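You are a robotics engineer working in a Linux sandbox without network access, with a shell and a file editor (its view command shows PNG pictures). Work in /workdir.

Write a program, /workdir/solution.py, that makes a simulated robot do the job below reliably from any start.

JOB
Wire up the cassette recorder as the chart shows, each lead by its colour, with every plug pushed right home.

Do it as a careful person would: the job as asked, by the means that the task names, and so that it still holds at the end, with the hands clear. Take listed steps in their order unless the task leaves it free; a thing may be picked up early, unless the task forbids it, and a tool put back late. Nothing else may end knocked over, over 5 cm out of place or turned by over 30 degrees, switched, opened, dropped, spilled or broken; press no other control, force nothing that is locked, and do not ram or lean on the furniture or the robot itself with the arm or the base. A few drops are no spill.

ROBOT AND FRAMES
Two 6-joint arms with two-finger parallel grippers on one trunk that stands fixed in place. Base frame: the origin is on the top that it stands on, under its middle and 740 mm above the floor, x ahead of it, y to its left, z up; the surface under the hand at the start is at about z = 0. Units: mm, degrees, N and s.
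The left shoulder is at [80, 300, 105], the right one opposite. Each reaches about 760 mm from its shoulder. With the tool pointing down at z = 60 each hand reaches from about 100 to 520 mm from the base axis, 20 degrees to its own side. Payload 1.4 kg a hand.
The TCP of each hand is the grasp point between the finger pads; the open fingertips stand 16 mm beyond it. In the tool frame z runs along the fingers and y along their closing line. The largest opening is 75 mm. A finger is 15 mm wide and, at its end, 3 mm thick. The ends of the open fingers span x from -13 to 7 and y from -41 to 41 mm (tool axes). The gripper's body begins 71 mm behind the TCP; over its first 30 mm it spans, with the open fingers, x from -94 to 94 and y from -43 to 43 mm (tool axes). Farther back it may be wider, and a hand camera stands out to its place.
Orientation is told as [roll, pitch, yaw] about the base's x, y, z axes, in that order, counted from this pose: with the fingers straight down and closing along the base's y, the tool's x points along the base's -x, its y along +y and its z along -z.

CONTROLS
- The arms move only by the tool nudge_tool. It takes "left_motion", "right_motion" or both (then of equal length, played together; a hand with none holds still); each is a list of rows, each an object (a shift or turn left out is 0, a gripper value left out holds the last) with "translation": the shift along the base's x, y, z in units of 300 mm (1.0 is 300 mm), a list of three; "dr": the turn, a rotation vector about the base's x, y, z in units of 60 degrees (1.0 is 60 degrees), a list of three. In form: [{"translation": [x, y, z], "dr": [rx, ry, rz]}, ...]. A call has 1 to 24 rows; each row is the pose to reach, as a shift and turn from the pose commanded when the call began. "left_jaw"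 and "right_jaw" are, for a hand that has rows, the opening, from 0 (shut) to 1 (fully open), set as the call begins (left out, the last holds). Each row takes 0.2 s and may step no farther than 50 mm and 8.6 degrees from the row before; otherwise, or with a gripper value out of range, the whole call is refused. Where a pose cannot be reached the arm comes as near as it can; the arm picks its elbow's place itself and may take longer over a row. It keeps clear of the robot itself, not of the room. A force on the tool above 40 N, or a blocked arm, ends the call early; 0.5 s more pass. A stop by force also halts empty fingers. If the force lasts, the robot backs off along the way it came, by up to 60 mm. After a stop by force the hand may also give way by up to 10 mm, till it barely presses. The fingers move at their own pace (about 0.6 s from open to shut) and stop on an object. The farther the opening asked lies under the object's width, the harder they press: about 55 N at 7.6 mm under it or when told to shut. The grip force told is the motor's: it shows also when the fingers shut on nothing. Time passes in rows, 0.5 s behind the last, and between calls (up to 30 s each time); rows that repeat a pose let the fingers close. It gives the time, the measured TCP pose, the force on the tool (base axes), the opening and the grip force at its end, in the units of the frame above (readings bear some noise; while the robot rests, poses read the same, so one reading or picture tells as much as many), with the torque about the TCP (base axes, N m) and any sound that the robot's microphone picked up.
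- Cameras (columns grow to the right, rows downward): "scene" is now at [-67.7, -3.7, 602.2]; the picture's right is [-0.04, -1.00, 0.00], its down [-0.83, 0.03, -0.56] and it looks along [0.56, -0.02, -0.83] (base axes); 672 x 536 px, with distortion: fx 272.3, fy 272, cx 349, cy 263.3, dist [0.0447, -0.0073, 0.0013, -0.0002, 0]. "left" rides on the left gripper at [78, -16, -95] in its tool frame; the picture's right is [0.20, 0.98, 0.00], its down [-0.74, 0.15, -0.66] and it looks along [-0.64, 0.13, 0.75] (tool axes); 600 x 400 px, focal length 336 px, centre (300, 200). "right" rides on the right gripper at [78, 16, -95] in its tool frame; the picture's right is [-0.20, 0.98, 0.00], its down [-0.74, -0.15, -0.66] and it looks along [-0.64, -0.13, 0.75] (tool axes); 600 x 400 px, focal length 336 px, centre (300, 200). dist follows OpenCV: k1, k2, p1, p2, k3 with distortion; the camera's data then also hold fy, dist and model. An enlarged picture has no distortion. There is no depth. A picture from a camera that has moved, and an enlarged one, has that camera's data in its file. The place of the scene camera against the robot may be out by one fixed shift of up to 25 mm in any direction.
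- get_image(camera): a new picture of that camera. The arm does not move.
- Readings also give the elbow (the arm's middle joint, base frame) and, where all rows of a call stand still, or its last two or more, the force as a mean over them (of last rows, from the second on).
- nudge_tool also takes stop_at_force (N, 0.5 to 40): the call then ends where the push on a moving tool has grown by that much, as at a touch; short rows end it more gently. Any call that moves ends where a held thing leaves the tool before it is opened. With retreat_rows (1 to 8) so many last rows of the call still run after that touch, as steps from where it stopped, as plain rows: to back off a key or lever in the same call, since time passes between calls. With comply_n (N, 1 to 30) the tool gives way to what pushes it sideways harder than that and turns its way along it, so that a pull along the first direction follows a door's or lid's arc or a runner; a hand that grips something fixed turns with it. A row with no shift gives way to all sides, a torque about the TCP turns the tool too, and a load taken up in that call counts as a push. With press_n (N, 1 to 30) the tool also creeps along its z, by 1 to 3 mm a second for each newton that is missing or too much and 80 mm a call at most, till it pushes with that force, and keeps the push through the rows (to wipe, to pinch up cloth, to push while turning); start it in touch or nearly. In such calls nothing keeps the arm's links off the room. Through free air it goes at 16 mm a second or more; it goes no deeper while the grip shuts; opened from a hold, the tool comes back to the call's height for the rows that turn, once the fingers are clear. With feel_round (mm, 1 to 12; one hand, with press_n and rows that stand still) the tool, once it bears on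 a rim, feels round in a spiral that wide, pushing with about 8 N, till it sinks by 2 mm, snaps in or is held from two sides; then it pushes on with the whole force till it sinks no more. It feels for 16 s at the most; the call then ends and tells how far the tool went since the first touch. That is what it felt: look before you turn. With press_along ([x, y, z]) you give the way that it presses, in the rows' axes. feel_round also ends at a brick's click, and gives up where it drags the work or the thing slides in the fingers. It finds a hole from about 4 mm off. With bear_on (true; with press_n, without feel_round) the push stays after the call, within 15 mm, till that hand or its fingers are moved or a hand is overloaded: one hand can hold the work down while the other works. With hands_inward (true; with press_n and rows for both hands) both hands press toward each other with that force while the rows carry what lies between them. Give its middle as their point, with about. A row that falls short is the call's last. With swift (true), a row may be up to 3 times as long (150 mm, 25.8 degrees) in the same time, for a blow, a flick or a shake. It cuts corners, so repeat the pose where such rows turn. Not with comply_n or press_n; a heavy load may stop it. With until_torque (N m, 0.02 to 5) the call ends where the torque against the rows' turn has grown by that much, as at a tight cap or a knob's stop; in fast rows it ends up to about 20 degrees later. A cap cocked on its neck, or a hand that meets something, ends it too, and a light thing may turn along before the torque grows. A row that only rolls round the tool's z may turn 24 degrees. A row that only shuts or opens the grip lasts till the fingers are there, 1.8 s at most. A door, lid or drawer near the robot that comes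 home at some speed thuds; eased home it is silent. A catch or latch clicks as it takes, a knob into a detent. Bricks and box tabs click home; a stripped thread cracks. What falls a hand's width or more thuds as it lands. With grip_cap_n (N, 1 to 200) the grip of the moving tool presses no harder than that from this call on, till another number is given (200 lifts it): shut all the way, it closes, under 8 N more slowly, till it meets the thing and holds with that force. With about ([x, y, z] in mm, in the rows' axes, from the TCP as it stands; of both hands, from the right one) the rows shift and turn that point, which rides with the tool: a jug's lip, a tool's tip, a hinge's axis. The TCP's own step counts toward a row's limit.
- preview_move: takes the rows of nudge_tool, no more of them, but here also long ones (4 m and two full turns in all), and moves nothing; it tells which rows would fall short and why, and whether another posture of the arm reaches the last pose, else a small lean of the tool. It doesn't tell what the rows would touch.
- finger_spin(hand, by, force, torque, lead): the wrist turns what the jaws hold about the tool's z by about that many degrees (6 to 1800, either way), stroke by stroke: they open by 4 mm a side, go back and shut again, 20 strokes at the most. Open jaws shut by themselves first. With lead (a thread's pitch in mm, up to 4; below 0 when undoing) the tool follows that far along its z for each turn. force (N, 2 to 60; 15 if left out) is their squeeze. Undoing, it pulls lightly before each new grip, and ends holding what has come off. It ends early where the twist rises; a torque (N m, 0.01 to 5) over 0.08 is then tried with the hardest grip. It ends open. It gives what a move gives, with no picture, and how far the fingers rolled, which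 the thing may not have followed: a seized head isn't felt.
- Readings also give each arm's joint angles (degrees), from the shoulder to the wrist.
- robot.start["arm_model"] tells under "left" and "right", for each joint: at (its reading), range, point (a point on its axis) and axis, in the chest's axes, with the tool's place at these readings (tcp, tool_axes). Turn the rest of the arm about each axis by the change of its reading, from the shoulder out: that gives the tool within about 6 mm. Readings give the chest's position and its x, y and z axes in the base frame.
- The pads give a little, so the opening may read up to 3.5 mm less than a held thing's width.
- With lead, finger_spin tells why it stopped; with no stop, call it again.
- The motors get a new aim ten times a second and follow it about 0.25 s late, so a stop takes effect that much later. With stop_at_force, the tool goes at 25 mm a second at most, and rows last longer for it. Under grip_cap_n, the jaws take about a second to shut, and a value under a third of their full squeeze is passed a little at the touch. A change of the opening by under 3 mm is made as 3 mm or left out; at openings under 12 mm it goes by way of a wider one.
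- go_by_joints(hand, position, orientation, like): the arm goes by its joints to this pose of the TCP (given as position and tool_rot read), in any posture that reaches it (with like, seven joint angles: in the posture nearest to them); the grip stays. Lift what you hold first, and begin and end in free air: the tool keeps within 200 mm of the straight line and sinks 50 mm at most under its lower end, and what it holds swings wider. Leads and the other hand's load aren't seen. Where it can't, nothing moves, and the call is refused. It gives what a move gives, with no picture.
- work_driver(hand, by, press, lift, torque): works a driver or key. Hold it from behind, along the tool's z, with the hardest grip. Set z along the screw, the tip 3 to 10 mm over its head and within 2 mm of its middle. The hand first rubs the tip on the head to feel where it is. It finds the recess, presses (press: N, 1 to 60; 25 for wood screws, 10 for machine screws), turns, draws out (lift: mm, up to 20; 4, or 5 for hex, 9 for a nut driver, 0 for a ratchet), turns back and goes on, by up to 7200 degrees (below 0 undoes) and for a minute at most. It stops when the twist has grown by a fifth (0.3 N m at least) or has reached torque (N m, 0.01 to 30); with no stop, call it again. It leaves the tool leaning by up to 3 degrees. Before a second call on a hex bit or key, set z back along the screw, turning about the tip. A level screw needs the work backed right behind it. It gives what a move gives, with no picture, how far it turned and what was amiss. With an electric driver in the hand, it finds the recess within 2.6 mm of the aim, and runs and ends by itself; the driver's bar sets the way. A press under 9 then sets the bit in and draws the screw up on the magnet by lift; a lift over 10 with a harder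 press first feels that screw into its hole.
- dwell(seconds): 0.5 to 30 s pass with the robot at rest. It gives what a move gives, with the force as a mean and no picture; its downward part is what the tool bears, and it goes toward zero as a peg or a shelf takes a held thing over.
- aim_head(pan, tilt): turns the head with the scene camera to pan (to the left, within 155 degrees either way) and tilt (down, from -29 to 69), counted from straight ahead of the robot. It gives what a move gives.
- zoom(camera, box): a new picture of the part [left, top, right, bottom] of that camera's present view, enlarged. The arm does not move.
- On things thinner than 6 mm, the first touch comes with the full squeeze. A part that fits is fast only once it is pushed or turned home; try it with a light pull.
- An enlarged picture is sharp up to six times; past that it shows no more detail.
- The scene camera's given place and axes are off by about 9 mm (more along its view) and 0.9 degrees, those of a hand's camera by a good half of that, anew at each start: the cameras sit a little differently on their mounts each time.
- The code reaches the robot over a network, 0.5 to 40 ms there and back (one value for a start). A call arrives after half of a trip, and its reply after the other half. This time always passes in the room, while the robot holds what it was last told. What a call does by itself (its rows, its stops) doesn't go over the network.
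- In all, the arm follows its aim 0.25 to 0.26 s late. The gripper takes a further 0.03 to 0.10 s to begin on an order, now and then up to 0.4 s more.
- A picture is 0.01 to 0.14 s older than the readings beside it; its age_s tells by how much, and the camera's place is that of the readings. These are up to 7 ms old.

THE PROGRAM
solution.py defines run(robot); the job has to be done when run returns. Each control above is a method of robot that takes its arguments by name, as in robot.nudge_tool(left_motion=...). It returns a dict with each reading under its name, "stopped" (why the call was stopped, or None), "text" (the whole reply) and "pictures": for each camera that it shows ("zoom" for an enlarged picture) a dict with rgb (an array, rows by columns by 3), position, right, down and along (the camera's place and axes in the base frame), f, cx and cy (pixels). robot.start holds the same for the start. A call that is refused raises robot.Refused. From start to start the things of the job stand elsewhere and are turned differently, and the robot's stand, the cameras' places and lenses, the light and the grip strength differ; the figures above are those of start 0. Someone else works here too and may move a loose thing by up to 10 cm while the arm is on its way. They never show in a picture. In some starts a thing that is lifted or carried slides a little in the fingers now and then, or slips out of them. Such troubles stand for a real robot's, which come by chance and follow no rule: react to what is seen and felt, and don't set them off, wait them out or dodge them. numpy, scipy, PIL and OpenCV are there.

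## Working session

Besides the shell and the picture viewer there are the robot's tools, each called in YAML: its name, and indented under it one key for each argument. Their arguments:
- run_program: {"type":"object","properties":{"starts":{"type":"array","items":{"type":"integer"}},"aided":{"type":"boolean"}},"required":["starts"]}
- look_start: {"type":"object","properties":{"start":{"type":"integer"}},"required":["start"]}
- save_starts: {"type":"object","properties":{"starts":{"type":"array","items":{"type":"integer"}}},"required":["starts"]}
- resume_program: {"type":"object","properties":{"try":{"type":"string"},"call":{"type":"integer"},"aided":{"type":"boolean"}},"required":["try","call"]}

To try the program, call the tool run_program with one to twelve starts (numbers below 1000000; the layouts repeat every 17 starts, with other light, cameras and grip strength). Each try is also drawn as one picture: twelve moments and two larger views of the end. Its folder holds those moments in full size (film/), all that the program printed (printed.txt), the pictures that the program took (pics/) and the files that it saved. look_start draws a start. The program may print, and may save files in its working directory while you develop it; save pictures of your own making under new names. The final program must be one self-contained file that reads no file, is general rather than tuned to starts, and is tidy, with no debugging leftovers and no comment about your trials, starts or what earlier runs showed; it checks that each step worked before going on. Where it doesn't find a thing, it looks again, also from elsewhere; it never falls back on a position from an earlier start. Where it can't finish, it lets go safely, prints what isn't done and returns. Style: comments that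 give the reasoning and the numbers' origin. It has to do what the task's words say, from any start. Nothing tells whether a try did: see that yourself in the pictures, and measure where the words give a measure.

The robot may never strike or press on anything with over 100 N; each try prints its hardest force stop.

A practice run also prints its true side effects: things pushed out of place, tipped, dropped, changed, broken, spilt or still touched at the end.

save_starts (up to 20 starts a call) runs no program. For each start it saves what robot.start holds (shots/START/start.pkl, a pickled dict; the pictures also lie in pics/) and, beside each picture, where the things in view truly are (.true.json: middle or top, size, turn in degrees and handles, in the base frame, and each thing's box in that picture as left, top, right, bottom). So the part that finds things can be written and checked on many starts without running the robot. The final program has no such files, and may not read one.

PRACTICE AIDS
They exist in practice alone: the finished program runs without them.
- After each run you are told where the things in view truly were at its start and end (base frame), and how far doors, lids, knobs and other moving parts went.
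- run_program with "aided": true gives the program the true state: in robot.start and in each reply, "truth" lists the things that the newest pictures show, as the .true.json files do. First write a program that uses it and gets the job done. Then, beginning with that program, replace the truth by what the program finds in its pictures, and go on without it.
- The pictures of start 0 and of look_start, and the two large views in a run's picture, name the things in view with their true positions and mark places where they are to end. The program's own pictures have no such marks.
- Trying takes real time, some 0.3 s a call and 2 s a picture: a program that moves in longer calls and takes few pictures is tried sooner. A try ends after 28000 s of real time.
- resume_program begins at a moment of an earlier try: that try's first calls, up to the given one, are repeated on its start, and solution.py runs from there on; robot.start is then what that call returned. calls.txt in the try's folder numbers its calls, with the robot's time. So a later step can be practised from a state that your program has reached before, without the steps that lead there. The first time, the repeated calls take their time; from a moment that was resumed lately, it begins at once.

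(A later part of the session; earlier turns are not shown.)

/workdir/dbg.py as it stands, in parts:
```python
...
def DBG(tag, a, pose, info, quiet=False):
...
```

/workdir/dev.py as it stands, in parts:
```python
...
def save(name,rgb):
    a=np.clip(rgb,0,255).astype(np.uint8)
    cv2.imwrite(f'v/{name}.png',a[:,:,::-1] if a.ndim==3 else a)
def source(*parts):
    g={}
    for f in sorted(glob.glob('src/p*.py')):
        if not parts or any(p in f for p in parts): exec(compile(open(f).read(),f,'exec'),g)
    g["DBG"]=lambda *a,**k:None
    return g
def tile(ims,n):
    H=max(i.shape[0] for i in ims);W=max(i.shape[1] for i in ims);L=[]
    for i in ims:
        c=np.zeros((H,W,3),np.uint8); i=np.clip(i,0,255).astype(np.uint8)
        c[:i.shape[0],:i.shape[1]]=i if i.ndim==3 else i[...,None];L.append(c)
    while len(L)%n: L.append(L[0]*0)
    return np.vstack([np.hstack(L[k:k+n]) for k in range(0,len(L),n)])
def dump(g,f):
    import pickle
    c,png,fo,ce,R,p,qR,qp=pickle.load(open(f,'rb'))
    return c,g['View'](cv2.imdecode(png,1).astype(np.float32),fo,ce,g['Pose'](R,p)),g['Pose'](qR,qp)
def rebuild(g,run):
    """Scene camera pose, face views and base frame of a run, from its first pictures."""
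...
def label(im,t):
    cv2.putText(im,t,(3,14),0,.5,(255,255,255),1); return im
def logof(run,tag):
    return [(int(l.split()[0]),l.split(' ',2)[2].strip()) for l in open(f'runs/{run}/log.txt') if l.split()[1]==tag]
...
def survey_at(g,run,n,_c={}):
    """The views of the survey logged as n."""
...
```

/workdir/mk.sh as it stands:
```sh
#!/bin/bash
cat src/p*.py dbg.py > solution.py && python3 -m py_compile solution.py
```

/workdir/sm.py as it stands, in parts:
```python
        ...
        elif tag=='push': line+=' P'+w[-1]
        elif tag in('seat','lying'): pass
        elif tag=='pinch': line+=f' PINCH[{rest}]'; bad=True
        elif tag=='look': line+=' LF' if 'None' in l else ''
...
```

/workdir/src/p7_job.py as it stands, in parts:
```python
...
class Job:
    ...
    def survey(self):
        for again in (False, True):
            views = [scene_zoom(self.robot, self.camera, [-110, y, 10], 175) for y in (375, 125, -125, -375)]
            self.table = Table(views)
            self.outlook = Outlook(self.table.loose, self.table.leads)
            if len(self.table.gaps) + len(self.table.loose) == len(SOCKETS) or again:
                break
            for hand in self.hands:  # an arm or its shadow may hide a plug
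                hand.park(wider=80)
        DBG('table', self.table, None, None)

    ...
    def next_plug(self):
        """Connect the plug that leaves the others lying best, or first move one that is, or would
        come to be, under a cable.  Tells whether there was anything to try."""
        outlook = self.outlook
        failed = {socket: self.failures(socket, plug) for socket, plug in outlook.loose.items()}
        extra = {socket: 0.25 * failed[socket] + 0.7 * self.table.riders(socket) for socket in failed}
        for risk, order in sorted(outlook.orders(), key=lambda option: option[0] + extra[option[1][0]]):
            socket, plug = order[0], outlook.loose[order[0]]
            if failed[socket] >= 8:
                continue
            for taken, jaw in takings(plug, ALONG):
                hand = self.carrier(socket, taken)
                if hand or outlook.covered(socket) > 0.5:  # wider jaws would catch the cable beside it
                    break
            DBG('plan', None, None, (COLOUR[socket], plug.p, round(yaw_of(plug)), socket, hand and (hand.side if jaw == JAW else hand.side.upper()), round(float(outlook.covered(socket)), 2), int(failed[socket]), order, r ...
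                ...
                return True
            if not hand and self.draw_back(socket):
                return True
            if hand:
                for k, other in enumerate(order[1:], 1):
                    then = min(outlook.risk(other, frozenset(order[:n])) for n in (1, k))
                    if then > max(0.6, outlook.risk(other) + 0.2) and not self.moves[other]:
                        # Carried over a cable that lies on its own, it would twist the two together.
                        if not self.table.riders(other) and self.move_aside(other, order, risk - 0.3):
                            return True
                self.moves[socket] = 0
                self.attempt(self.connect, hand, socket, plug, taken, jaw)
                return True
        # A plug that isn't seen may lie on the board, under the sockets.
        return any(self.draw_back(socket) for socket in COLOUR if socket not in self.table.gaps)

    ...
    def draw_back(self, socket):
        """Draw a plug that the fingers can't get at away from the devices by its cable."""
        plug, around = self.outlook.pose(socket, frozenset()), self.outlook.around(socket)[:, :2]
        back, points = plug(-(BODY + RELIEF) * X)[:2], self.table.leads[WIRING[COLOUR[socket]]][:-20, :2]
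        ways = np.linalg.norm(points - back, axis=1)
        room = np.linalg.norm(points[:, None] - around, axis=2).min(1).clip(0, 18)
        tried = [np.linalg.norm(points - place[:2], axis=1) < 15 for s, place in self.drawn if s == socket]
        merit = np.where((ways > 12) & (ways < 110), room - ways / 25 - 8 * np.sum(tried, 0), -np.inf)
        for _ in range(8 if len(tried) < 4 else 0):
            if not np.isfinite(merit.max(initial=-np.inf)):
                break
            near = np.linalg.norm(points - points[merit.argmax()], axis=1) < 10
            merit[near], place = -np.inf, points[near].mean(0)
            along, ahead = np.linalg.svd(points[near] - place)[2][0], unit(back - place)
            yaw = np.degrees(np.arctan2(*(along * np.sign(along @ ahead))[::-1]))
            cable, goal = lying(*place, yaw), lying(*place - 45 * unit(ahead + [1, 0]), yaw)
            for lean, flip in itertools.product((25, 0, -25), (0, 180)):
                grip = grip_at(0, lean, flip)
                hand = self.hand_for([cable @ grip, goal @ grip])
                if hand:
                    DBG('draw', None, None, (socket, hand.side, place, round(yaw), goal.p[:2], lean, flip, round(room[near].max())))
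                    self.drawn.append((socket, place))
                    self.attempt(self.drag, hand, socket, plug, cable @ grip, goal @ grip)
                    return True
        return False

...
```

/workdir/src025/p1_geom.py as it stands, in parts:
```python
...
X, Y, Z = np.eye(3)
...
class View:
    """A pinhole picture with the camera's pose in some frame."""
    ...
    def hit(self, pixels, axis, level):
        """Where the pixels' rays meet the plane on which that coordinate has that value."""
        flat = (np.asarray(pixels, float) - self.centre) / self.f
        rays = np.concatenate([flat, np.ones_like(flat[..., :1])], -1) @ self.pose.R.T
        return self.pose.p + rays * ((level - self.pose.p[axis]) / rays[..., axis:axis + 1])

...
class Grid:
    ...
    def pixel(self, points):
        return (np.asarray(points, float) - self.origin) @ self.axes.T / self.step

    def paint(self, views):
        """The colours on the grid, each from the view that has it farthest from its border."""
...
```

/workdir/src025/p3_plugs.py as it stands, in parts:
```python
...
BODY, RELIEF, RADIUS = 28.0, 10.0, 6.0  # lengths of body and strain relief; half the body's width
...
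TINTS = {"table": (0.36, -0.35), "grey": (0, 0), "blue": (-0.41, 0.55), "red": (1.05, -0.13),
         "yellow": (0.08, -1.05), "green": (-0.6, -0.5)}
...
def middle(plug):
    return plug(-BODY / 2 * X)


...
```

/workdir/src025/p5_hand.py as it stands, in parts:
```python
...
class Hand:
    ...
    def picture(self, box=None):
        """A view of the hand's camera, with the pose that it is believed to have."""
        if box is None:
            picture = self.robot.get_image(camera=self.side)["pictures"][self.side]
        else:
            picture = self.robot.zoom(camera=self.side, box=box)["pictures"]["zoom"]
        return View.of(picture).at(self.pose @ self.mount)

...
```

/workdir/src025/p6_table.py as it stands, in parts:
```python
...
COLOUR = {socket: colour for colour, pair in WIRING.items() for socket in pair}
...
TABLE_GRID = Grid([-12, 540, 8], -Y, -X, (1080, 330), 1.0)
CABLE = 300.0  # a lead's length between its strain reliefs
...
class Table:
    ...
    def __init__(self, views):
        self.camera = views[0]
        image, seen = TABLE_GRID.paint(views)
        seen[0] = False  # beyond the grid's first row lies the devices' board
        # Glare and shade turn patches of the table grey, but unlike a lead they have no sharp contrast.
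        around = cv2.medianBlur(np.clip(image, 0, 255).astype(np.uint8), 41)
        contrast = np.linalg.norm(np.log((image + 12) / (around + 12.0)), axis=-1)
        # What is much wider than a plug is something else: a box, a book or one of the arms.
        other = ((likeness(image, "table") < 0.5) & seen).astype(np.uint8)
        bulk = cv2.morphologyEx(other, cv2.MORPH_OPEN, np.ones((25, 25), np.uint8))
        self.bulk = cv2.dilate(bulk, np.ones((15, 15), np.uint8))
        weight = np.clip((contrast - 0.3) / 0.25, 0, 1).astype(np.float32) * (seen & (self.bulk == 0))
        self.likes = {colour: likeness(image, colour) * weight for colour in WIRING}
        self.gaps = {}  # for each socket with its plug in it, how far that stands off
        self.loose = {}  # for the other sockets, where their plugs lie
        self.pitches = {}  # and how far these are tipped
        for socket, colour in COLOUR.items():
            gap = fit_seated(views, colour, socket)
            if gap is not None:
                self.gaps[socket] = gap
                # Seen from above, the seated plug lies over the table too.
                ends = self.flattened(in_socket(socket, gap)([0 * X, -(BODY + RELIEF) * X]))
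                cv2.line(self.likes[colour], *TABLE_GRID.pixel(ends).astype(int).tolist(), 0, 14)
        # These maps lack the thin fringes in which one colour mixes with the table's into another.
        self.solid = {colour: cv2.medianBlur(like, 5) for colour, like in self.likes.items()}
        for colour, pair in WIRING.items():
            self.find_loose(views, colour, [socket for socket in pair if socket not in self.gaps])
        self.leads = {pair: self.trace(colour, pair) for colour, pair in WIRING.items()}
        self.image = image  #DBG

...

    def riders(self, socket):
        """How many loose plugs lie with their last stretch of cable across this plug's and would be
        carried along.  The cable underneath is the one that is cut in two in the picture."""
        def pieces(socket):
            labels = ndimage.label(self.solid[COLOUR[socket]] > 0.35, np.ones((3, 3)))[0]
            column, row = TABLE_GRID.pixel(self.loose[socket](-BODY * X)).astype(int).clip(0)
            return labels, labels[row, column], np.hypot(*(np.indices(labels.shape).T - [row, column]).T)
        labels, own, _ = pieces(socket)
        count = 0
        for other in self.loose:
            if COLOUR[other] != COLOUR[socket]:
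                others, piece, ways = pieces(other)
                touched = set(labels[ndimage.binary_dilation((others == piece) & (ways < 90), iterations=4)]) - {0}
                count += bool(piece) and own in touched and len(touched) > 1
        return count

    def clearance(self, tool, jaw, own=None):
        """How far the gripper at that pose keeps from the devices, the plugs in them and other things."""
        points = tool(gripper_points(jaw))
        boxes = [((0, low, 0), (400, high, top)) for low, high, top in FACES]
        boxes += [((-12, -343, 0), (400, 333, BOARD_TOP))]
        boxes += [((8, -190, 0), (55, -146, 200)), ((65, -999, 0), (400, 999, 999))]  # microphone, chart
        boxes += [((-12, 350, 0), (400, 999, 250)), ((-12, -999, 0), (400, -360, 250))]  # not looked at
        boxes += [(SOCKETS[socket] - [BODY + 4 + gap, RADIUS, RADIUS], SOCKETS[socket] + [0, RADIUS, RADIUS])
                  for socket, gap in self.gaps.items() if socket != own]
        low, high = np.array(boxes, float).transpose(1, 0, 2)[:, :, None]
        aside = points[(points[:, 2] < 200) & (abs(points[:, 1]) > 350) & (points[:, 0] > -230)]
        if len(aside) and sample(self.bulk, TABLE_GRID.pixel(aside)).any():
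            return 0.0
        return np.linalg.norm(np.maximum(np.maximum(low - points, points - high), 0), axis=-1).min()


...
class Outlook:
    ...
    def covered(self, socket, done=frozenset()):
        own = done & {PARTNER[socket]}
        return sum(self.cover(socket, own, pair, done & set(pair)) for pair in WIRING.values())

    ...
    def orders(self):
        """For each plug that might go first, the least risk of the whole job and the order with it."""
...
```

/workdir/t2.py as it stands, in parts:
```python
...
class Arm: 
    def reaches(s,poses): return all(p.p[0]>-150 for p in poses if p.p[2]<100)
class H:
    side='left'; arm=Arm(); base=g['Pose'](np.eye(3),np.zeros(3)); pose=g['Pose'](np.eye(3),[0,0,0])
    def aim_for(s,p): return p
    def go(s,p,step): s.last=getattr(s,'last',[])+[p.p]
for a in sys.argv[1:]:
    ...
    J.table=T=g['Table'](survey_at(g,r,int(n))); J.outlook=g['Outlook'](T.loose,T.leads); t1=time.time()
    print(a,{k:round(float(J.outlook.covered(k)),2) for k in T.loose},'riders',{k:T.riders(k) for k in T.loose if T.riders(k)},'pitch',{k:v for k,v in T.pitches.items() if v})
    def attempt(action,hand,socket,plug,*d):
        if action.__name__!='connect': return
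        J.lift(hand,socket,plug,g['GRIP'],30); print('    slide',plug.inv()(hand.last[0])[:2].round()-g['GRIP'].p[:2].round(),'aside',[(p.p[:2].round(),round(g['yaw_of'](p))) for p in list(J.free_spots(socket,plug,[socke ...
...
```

```bash
cd /workdir && cat > x3.py <<'E'
from dev import *
import pickle
g=source(); out={}
for run in sorted(os.listdir('runs')):
    if not run.startswith('025_'): continue
    for n,_ in logof(run,'table'):
        try: views=survey_at(g,run,n)
        except AssertionError: break
        im,seen=g['TABLE_GRID'].paint(views); out[run,n]=(im.astype(np.uint8),seen)
    im,seen=out[run,21]; im=im.astype(np.float32)
    T=g['Table'](survey_at(g,run,21))
    lv=np.log(im+12); tint=lv[...,[0,2]]-lv[...,1:2]
    def at(socks):
        P=np.vstack([T.loose[s]([(x,y,3) for x in range(-25,-3,2) for y in (-3,0,3)]) for s in socks]); px=g['TABLE_GRID'].pixel(P)
        return np.median(g['sample'](im,px),0),np.median(g['sample'](tint,px),0)
    print(run,'table',np.median(im[:200,200:880].reshape(-1,3),0),np.median(tint[:200,200:880].reshape(-1,2),0),'black',*at((7,10)),'white',*at((1,4)))
pickle.dump(out,open('v/tables025.pkl','wb'))
E
time python3 x3.py
```

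```text
025_start18 table [128.  81.  49.] [ 0.4  -0.43] black [80.97 86.55 88.93] [-0.05  0.02] white [243.98 236.24 213.72] [ 0.03 -0.1 ]
025_start22 table [127.  77.  44.] [ 0.44 -0.46] black [56.74 50.7  42.81] [ 0.09 -0.14] white [247.99 233.35 206.73] [ 0.06 -0.12]
025_start36 table [129.  79.  48.] [ 0.44 -0.41] black [64.61 56.75 51.29] [ 0.11 -0.09] white [251.42 232.05 207.47] [ 0.09 -0.11]
025_start48 table [115.  83.  57.] [ 0.28 -0.31] black [40.5  43.08 44.5 ] [-0.04  0.01] white [229.53 242.28 243.63] [-0.04 -0.  ]
025_start60 table [103.  62.  37.] [ 0.43 -0.41] black [39.12 34.54 31.23] [ 0.11 -0.09] white [203.03 191.73 174.13] [ 0.07 -0.09]
025_start61 table [112.  74.  47.] [ 0.35 -0.37] black [42.47 43.03 41.63] [ 0.   -0.03] white [221.34 221.79 209.81] [ 0.   -0.05]
025_start62 table [131.  83.  52.] [ 0.4  -0.37] black [63.38 61.52 60.89] [ 0.03 -0.02] white [252.88 248.23 235.22] [ 0.02 -0.05]
025_start66 table [124.  81.  51.] [ 0.38 -0.39] black [107.13 111.75 113.19] [-0.03  0.01] white [235.38 235.92 223.19] [ 0.   -0.05]
025_start67 table [140.  92.  60.] [ 0.37 -0.35] black [90.21 92.1  94.87] [-0.01  0.02] white [253.77 253.85 253.75] [ 0. -0.]
025_start68 table [129.  85.  51.] [ 0.38 -0.41] black [55.94 52.93 47.64] [ 0.04 -0.08] white [253.45 251.47 228.34] [ 0.01 -0.09]
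025_start71 table [140.  90.  56.] [ 0.4  -0.39] black [65.2  60.58 55.78] [ 0.05 -0.06] white [244.01 240.2  231.15] [ 0.02 -0.04]
025_start72 table [113.  71.  45.] [ 0.41 -0.37] black [48.53 44.35 41.14] [ 0.07 -0.03] white [224.59 211.4  197.91] [ 0.06 -0.06]
real	1m56.814s
user	1m53.184s
sys	0m3.721s
```

```bash
cd /workdir && python3 - <<'E'
def sub(f,a,b):
    s=open(f).read(); assert s.count(a)==1,(f,a,s.count(a)); open(f,'w').write(s.replace(a,b))
P6='src/p6_table.py'
sub(P6,"""        seen[0] = False  # beyond the grid's first row lies the devices' board
""","""        seen[0] = False  # beyond the grid's first row lies the devices' board
        # In warm light the black lead looks like shaded wood, so the table's tint sets the white balance.
        wood = np.median(image[:200, 200:-200], (0, 1))
        gain = np.clip(((wood[1] + 12) * np.exp(np.insert(TINTS["table"], 1, 0)) - 12) / wood, 0.8, 1.25)
        image *= gain
        views = [View(view.rgb * np.float32(gain), view.f, view.centre, view.pose) for view in views]
""")
E
cat > x4.py <<'E'
from dev import *
import dev,pickle
def src(d):
    g={}
    for f in sorted(glob.glob(d+'/p*.py')): exec(compile(open(f).read(),f,'exec'),g)
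    L=g['L']=[]
    g['DBG']=lambda tag,a,b,info,**k: L.append((tag,info))
    return g
A,B=src('src025'),src('src'); ims=[]; keep={}
for r,n in ((60,203),(60,420),(60,541),(48,331),(36,205),(36,412),(36,631),(66,21),(66,436),(22,21),(22,497),(18,21),(18,503)):
    run=f'025_start{r}'
    for g in (A,B):
        g['L'].clear(); T=g['Table'](survey_at(g,run,n))
        print(r,n,[i[2] for t,i in g['L'] if t=='lying' and i[0]=='black'],{k:v for k,v in T.pitches.items() if v},[(i[0],float(i[1]),i[2],i[3]) for t,i in g['L'] if t=='seat' and i[0] in(7,10)])
    if len(T.loose)>3: ims+=[T.image[:270,500:900],np.dstack([T.solid['yellow'],T.solid['black'],T.solid['black']])[:270,500:900]*255]
save('a',tile(ims,4))
E
time python3 x4.py
```

```text
60 203 [[1.82, 1.81, 0.78, 0.55, 0.36]] {} [(7, -1.6, 0.14, 0.09), (10, -1.1, 0.17, 0.17)]
60 203 [[2.09, 2.04]] {} [(7, -1.6, 0.2, 0.14), (10, -1.5, 0.2, 0.21)]
60 420 [[1.57, 0.73, 0.37, -0.02]] {7: 18} [(7, -1.7, 0.13, 0.08), (10, -0.9, 0.33, 0.97)]
60 420 [[1.74, 1.46, 1.12, -0.08]] {7: 18} [(7, -1.6, 0.2, 0.13), (10, -0.8, 0.36, 1.0)]
60 541 [] {} [(7, -0.5, 0.23, 0.93), (10, -1.0, 0.33, 0.96)]
60 541 [] {} [(7, -1.6, 0.28, 0.99), (10, -0.6, 0.36, 1.0)]
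48 331 [[2.35, 2.28, -0.09]] {} [(7, -1.5, 0.21, 0.24), (10, -1.2, 0.19, 0.16)]
48 331 [[2.27, 2.21]] {} [(7, -1.5, 0.2, 0.16), (10, -1.2, 0.19, 0.15)]
36 205 [[1.96, 1.87]] {7: 6, 10: 6} [(7, -1.6, 0.17, 0.0), (10, -1.3, 0.17, 0.13)]
36 205 [[2.14, 2.13]] {10: 6} [(7, -1.5, 0.2, 0.06), (10, -1.3, 0.19, 0.15)]
36 412 [[1.47, 1.33]] {7: 6, 10: 12} [(7, -1.5, 0.16, 0.0), (10, -1.2, 0.17, 0.11)]
36 412 [[1.76, 1.62]] {7: 12, 10: 12} [(7, -1.5, 0.2, 0.01), (10, -1.3, 0.19, 0.13)]
36 631 [] {} [(7, -0.6, 0.4, 0.94), (10, -1.5, 0.34, 0.96)]
36 631 [] {} [(7, -0.7, 0.43, 1.0), (10, -1.4, 0.38, 1.0)]
66 21 [[2.13, 2.07]] {7: 6, 10: 6} [(7, -1.3, 0.19, 0.18), (10, -1.1, 0.18, 0.15)]
66 21 [[2.18, 2.13]] {7: 6, 10: 6} [(7, -1.3, 0.19, 0.21), (10, -1.2, 0.18, 0.15)]
66 436 [] {} [(7, -0.6, 0.45, 1.0), (10, -1.2, 0.4, 1.0)]
66 436 [] {} [(7, -0.6, 0.45, 1.0), (10, -1.1, 0.41, 1.0)]
22 21 [[1.76, 1.75]] {0: 6, 3: 6} [(7, -1.3, 0.13, 0.02), (10, -1.4, 0.14, 0.14)]
22 21 [[2.1, 2.08]] {7: 6} [(7, -1.3, 0.19, 0.1), (10, -1.2, 0.19, 0.14)]
22 497 [] {} [(7, -0.3, 0.31, 0.89), (10, -0.4, 0.29, 0.94)]
22 497 [] {} [(7, -0.8, 0.37, 1.0), (10, -0.5, 0.35, 1.0)]
18 21 [[2.06, 2.04]] {7: 6, 10: 6} [(7, -1.2, 0.17, 0.12), (10, -1.0, 0.18, 0.15)]
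18 21 [[2.19, 2.19]] {7: 6, 10: 6} [(7, -1.2, 0.19, 0.19), (10, -1.0, 0.18, 0.16)]
18 503 [] {} [(7, -0.5, 0.38, 0.96), (10, -1.4, 0.34, 0.97)]
18 503 [] {} [(7, -0.5, 0.4, 1.0), (10, -1.5, 0.37, 1.0)]
real	0m56.550s
user	0m55.986s
sys	0m1.176s
```

View /workdir/v/a.png

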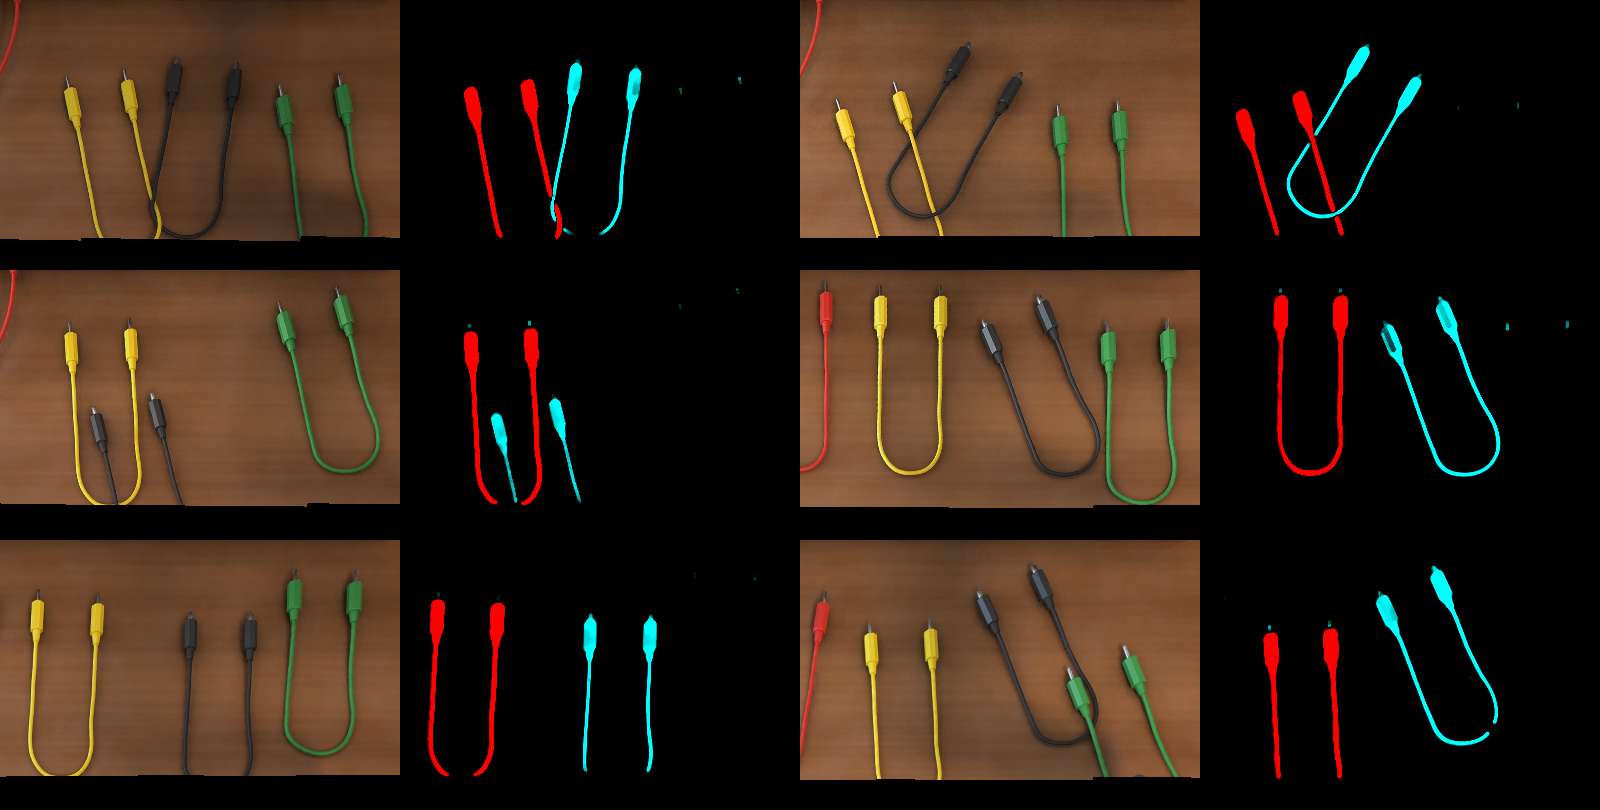

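```bash
cd /workdir && python3 - <<'E'
def sub(f,a,b):
    s=open(f).read(); assert s.count(a)==1,(f,a,s.count(a)); open(f,'w').write(s.replace(a,b))
P6,P7='src/p6_table.py','src/p7_job.py'
s=open(P6).read()
a=s.index("    def riders(self, socket):"); b=s.index("    def clearance(self")
s=s[:a]+'''    def crossings(self):
        """Pairs of loose plugs (upper, lower) whose cables cross so that the upper one should go first.
        Crossing near its end it would be carried along; and where the two have to change sides, the
        lower one would wind the cables round each other.  The lower cable is cut in two in the picture."""
        def stretch(socket, length):
            seed, cable = np.zeros(TABLE_GRID.shape, np.uint8), pieces[COLOUR[socket]] > 0
            cv2.circle(seed, TABLE_GRID.pixel(self.loose[socket](-BODY * X)).astype(int).tolist(), 2, 1, -1)
            return ndimage.binary_dilation(seed & cable, np.ones((3, 3)), length, cable)
        pieces = {colour: ndimage.label(solid > 0.35, np.ones((3, 3)))[0] for colour, solid in self.solid.items()}
        half, pairs = int(CABLE / 2 + RELIEF), []
        for upper, lower in itertools.permutations(self.loose, 2):
            apart = self.loose[upper].p[1] - self.loose[lower].p[1]
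            if COLOUR[upper] != COLOUR[lower] and abs(apart) < half:
                over = ndimage.binary_dilation(stretch(upper, half if apart * (upper - lower) > 0 else 90), iterations=4)
                cut = len(set(pieces[COLOUR[lower]][over]) - {0}) > 1
                if cut and (over & stretch(lower, half)).any():
                    pairs.append((upper, lower))
        return pairs

'''+s[b:]
open(P6,'w').write(s)
sub(P7,"""        extra = {socket: 0.25 * failed[socket] + 0.7 * self.table.riders(socket) for socket in failed}
""","""        uppers, lowers = np.reshape(self.table.crossings(), (-1, 2)).T
        extra = {s: 0.25 * failed[s] + 0.7 * (s in lowers) - 0.7 * (s in uppers) for s in failed}
        DBG('cross', None, None, (uppers, lowers), quiet=not len(uppers))
""")
sub(P7,"if not self.table.riders(other) and self.move_aside","if other not in lowers and self.move_aside")
s=open('t2.py').read()
s=s.replace("'riders',{k:T.riders(k) for k in T.loose if T.riders(k)}","'cross',T.crossings()").replace("    def aim_for(s,p): return p","    def aim_for(s,p): return p\n    def reaches(s,p): return s.arm.reaches(p)").replace("{k:round(float(J.outlook.covered(k)),2) for k in T.loose}","{o[0]:round(float(r),1) for r,o in J.outlook.orders()}")
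s=s.replace("if action.__name__!='connect': return","return")
open('t2.py','w').write(s)
s=open('sm.py').read()
s=s.replace("        elif tag in('seat','lying'): pass","        elif tag in('seat','lying'): pass\n        elif tag=='cross': line+=' X['+rest+']'")
open('sm.py','w').write(s)
E
python3 t2.py 025_start60:203 025_start48:331 025_start48:363 025_start36:205 025_start36:238 025_start48:21 025_start61:21 025_start18:21 025_start22:21 025_start62:21 025_start66:21 025_start67:21 025_start68:21 025_start71:21 025_start72:21 | cut -c1-220
```

```text
025_start60:203 {0: 1.5, 3: 1.4, 6: 1.7, 9: 1.4, 7: 1.7, 10: 1.6, 8: 2.3, 11: 1.5} cross [(7, 9)] pitch {}
    plan ('black', ([ -77.16, -136.76,    6.  ]), -9, 7, 'left', 0.03, 0, (7, 10, 6, 9, 3, 0, 11, 8), 1.72)
    times 4.3 0.3
025_start48:331 {6: 1.7, 9: 2.6, 7: 1.5, 10: 1.6, 8: 2.3, 11: 2.2} cross [(9, 7), (9, 10)] pitch {}
    plan ('yellow', ([-122.97,   -0.43,    6.  ]), 18, 6, None, 0.01, 0, (6, 7, 8, 10, 11, 9), 1.66)
    shift (6, 'left', ([-122.97,   -0.43]), 18, ([-95.  ,  -7.78]), 6, -14, ([0., 0.]), 21.0)
    times 3.5 0.5
025_start48:363 {9: 2.2, 7: 2.4, 10: 2.0, 8: 2.1, 11: 2.7} cross [(9, 7)] pitch {}
    plan ('yellow', ([-67.31, -90.56,   6.  ]), -8, 9, 'left', 0.86, 0, (9, 7, 8, 10, 11), 2.24)
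    times 2.3 0.2
025_start36:205 {3: 1.3, 6: 2.1, 9: 1.3, 7: 1.7, 10: 1.9, 8: 1.7, 11: 1.6} cross [] pitch {10: 6}
    plan ('yellow', ([-72.11, -89.72,   6.  ]), 4, 9, 'left', 0.01, 0, (9, 7, 10, 6, 3, 8, 11), 1.32)
    times 3.8 0.2
025_start36:238 {3: 2.0, 6: 3.0, 7: 2.3, 10: 2.3, 8: 2.1, 11: 2.0} cross [(7, 6)] pitch {7: 6}
    plan ('black', ([-140.17,  -87.48,    6.  ]), 7, 7, None, 1.09, 0, (7, 10, 6, 3, 8, 11), 2.26)
    draw (7, 'left', ([-141.5 ,  -88.01]), -112, ([-143.83,  -43.07]), 25, 0, 18)
    times 2.5 0.8
025_start48:21 {0: 2.1, 3: 3.3, 1: 2.1, 4: 2.8, 2: 2.4, 5: 2.7, 6: 2.8, 9: 3.2, 7: 2.1, 10: 2.2, 8: 2.9, 11: 2.8} cross [(3, 1), (9, 7), (9, 10)] pitch {}
    plan ('blue', ([-128.9 ,  314.52,    6.  ]), 27, 0, None, 0.0, 0, (0, 1, 2, 7, 8, 10, 11, 9, 6, 4, 5, 3), 2.12)
    shift (0, 'left', ([-128.9 ,  314.52]), 27, ([-95.  , 318.79]), 15, -14, ([0., 0.]), 21.0)
    times 4.1 1.3
025_start61:21 {0: 2.4, 3: 3.8, 1: 3.6, 4: 3.0, 2: 2.4, 5: 2.6, 6: 2.7, 9: 2.7, 7: 2.4, 10: 2.5, 8: 3.3, 11: 2.4} cross [(4, 5)] pitch {}
    plan ('white', ([-124.33,   61.43,    6.  ]), 9, 4, None, 0.88, 0, (4, 0, 2, 1, 7, 11, 8, 10, 9, 6, 5, 3), 3.04)
    shift (4, 'left', ([-124.33,   61.43]), 9, ([-110.  ,   80.94]), 19, -14, ([0., 0.]), 21.0)
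    times 5.2 1.6
025_start18:21 {0: 2.7, 3: 3.5, 1: 3.0, 4: 3.2, 2: 2.7, 5: 3.1, 6: 2.7, 9: 3.0, 7: 2.7, 10: 2.7, 8: 3.7, 11: 2.7} cross [(8, 7), (8, 10)] pitch {7: 6, 10: 6}
    plan ('red', ([-65.6 ,  76.15,   6.  ]), -9, 2, 'left', 0.0, 0, (2, 4, 5, 0, 3, 1, 7, 11, 8, 10, 6, 9), 2.7)
    times 5.5 1.1
025_start22:21 {0: 2.3, 3: 4.1, 1: 2.6, 4: 2.4, 2: 2.6, 5: 2.3, 6: 3.0, 9: 3.2, 7: 2.3, 10: 2.3, 8: 2.8, 11: 2.3} cross [(4, 2)] pitch {7: 6}
    plan ('white', ([-142.88,   91.8 ,    6.  ]), -20, 4, None, 0.21, 0, (4, 1, 11, 7, 8, 10, 9, 6, 2, 5, 0, 3), 2.38)
    plan ('green', ([ -54.81, -315.09,    6.  ]), -1, 11, 'left', 0.0, 0, (11, 7, 8, 10, 9, 5, 4, 2, 1, 6, 0, 3), 2.29)
    times 5.6 2.8
025_start62:21 {0: 2.8, 3: 5.0, 1: 3.5, 4: 3.1, 2: 3.5, 5: 2.8, 6: 2.8, 9: 3.7, 7: 3.6, 10: 3.7, 8: 3.9, 11: 3.5} cross [] pitch {7: 6}
    plan ('red', ([-36.9 ,  50.39,   6.  ]), 11, 5, 'left', 0.0, 0, (5, 4, 2, 1, 6, 0, 7, 9, 3, 10, 8, 11), 2.77)
    times 6.6 1.3
025_start66:21 {0: 1.2, 3: 2.1, 1: 1.1, 4: 1.9, 2: 1.5, 5: 1.6, 6: 1.1, 9: 1.7, 7: 1.2, 10: 1.2, 8: 2.4, 11: 1.1} cross [] pitch {7: 6, 10: 6}
    plan ('white', ([-55.68, 183.85,   6.  ]), -5, 1, 'left', 0.0, 0, (1, 2, 4, 5, 6, 7, 9, 3, 11, 0, 8, 10), 1.09)
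    times 6.1 1.0
025_start67:21 {0: 3.2, 3: 3.6, 1: 2.5, 4: 3.4, 2: 3.0, 5: 3.2, 6: 2.5, 9: 2.8, 7: 2.5, 10: 2.7, 8: 3.4, 11: 2.5} cross [(8, 10)] pitch {7: 6, 10: 6}
    plan ('white', ([-128.97,  186.77,    6.  ]), 14, 1, None, 0.0, 0, (1, 2, 7, 6, 9, 11, 8, 10, 4, 5, 3, 0), 2.54)
    shift (1, 'left', ([-128.97,  186.77]), 14, ([-95.  , 188.21]), 2, -5, ([-25.,   0.]), 21.0)
    times 6.2 2.2
025_start68:21 {0: 2.1, 3: 2.8, 1: 2.2, 4: 2.5, 2: 2.1, 5: 2.0, 6: 2.3, 9: 2.0, 7: 2.3, 10: 2.3, 8: 3.1, 11: 2.3} cross [] pitch {}
    plan ('yellow', ([-64.92, -85.35,   6.  ]), 9, 9, 'left', 0.02, 0, (9, 5, 2, 7, 6, 10, 4, 1, 8, 0, 3, 11), 2.02)
    times 5.7 1.1
025_start71:21 {0: 2.1, 3: 3.3, 1: 2.5, 4: 2.1, 2: 2.9, 5: 2.5, 6: 2.6, 9: 2.2, 7: 2.6, 10: 2.1, 8: 3.3, 11: 2.1} cross [] pitch {}
    plan ('black', ([ -57.4 , -187.82,    6.  ]), 8, 10, 'left', 0.0, 0, (10, 9, 7, 6, 4, 1, 0, 2, 5, 11, 3, 8), 2.12)
    times 5.6 1.1
025_start72:21 {0: 2.2, 3: 2.5, 1: 1.6, 4: 2.2, 2: 1.9, 5: 2.2, 6: 1.6, 9: 2.1, 7: 2.1, 10: 1.6, 8: 2.0, 11: 2.0} cross [] pitch {}
    plan ('black', ([ -40.66, -187.55,    6.  ]), -6, 10, 'left', 0.0, 0, (10, 6, 9, 1, 2, 4, 5, 7, 3, 0, 8, 11), 1.57)
    times 5.7 1.1
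```

```bash
cd /workdir && python3 - <<'E'
from dev import *
g=source()
for r in (36,72,62):
    cam,_,_=rebuild(g,f'025_start{r}')
    for x in (-110,-130):
        o=[]
        for y in (375,125,-125,-375):
            b=g['zoom_box'](cam,[x,y,10],175); m=(b[0]+b[2])/2
            o.append((round(cam.hit([m,b[1]],2,38)[0]),round(cam.hit([m,b[3]],2,5)[0]),*[round(cam.hit([u,b[3]-25],2,5)[1]) for u in (b[0],b[2])]))
        print(r,x,o)
E
```

```text
36 -110 [(54, -246, 511, 184), (55, -245, 277, -50), (53, -247, 44, -283), (54, -247, -189, -516)]
36 -130 [(32, -265, 510, 184), (33, -265, 277, -48), (31, -264, 45, -283), (32, -264, -188, -514)]
72 -110 [(49, -243, 511, 190), (50, -244, 280, -43), (48, -245, 51, -275), (49, -244, -180, -509)]
72 -130 [(26, -262, 511, 190), (27, -261, 282, -42), (28, -262, 51, -275), (26, -261, -179, -508)]
62 -110 [(58, -248, 520, 197), (58, -248, 288, -36), (58, -249, 56, -267), (58, -249, -173, -499)]
62 -130 [(34, -266, 519, 195), (34, -266, 287, -35), (34, -266, 58, -267), (34, -266, -174, -499)]
```

```bash
cd /workdir && python3 - <<'E'
def sub(f,a,b):
    s=open(f).read(); assert s.count(a)==1,(f,a,s.count(a)); open(f,'w').write(s.replace(a,b))
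P7='src/p7_job.py'
sub(P7,"[-110, y, 10], 175)","[-128, y, 10], 175)")
sub(P7,"""        ways = np.linalg.norm(points - back, axis=1)
""","""        points = points[np.linalg.norm(points - middle(plug)[:2], axis=1) > BODY]
        ways = np.linalg.norm(points - back, axis=1)
""")
E
./mk.sh; python3 t2.py 025_start36:238 | cut -c1-200; rm -rf runs/026_*/pics runs/026_*/film; df -h . | tail -1
```

```text
025_start36:238 {3: 2.0, 6: 3.0, 7: 2.3, 10: 2.3, 8: 2.1, 11: 2.0} cross [(7, 6)] pitch {7: 6}
    plan ('black', ([-140.17,  -87.48,    6.  ]), 7, 7, None, 1.09, 0, (7, 10, 6, 3, 8, 11), 2.26)
    plan ('green', ([ -39.16, -300.37,    6.  ]), 15, 11, 'left', 0.0, 0, (11, 8, 10, 7, 6, 3), 2.01)
    times 3.8 0.9
/dev/vda        252G  3.3G   78G   4% /
```

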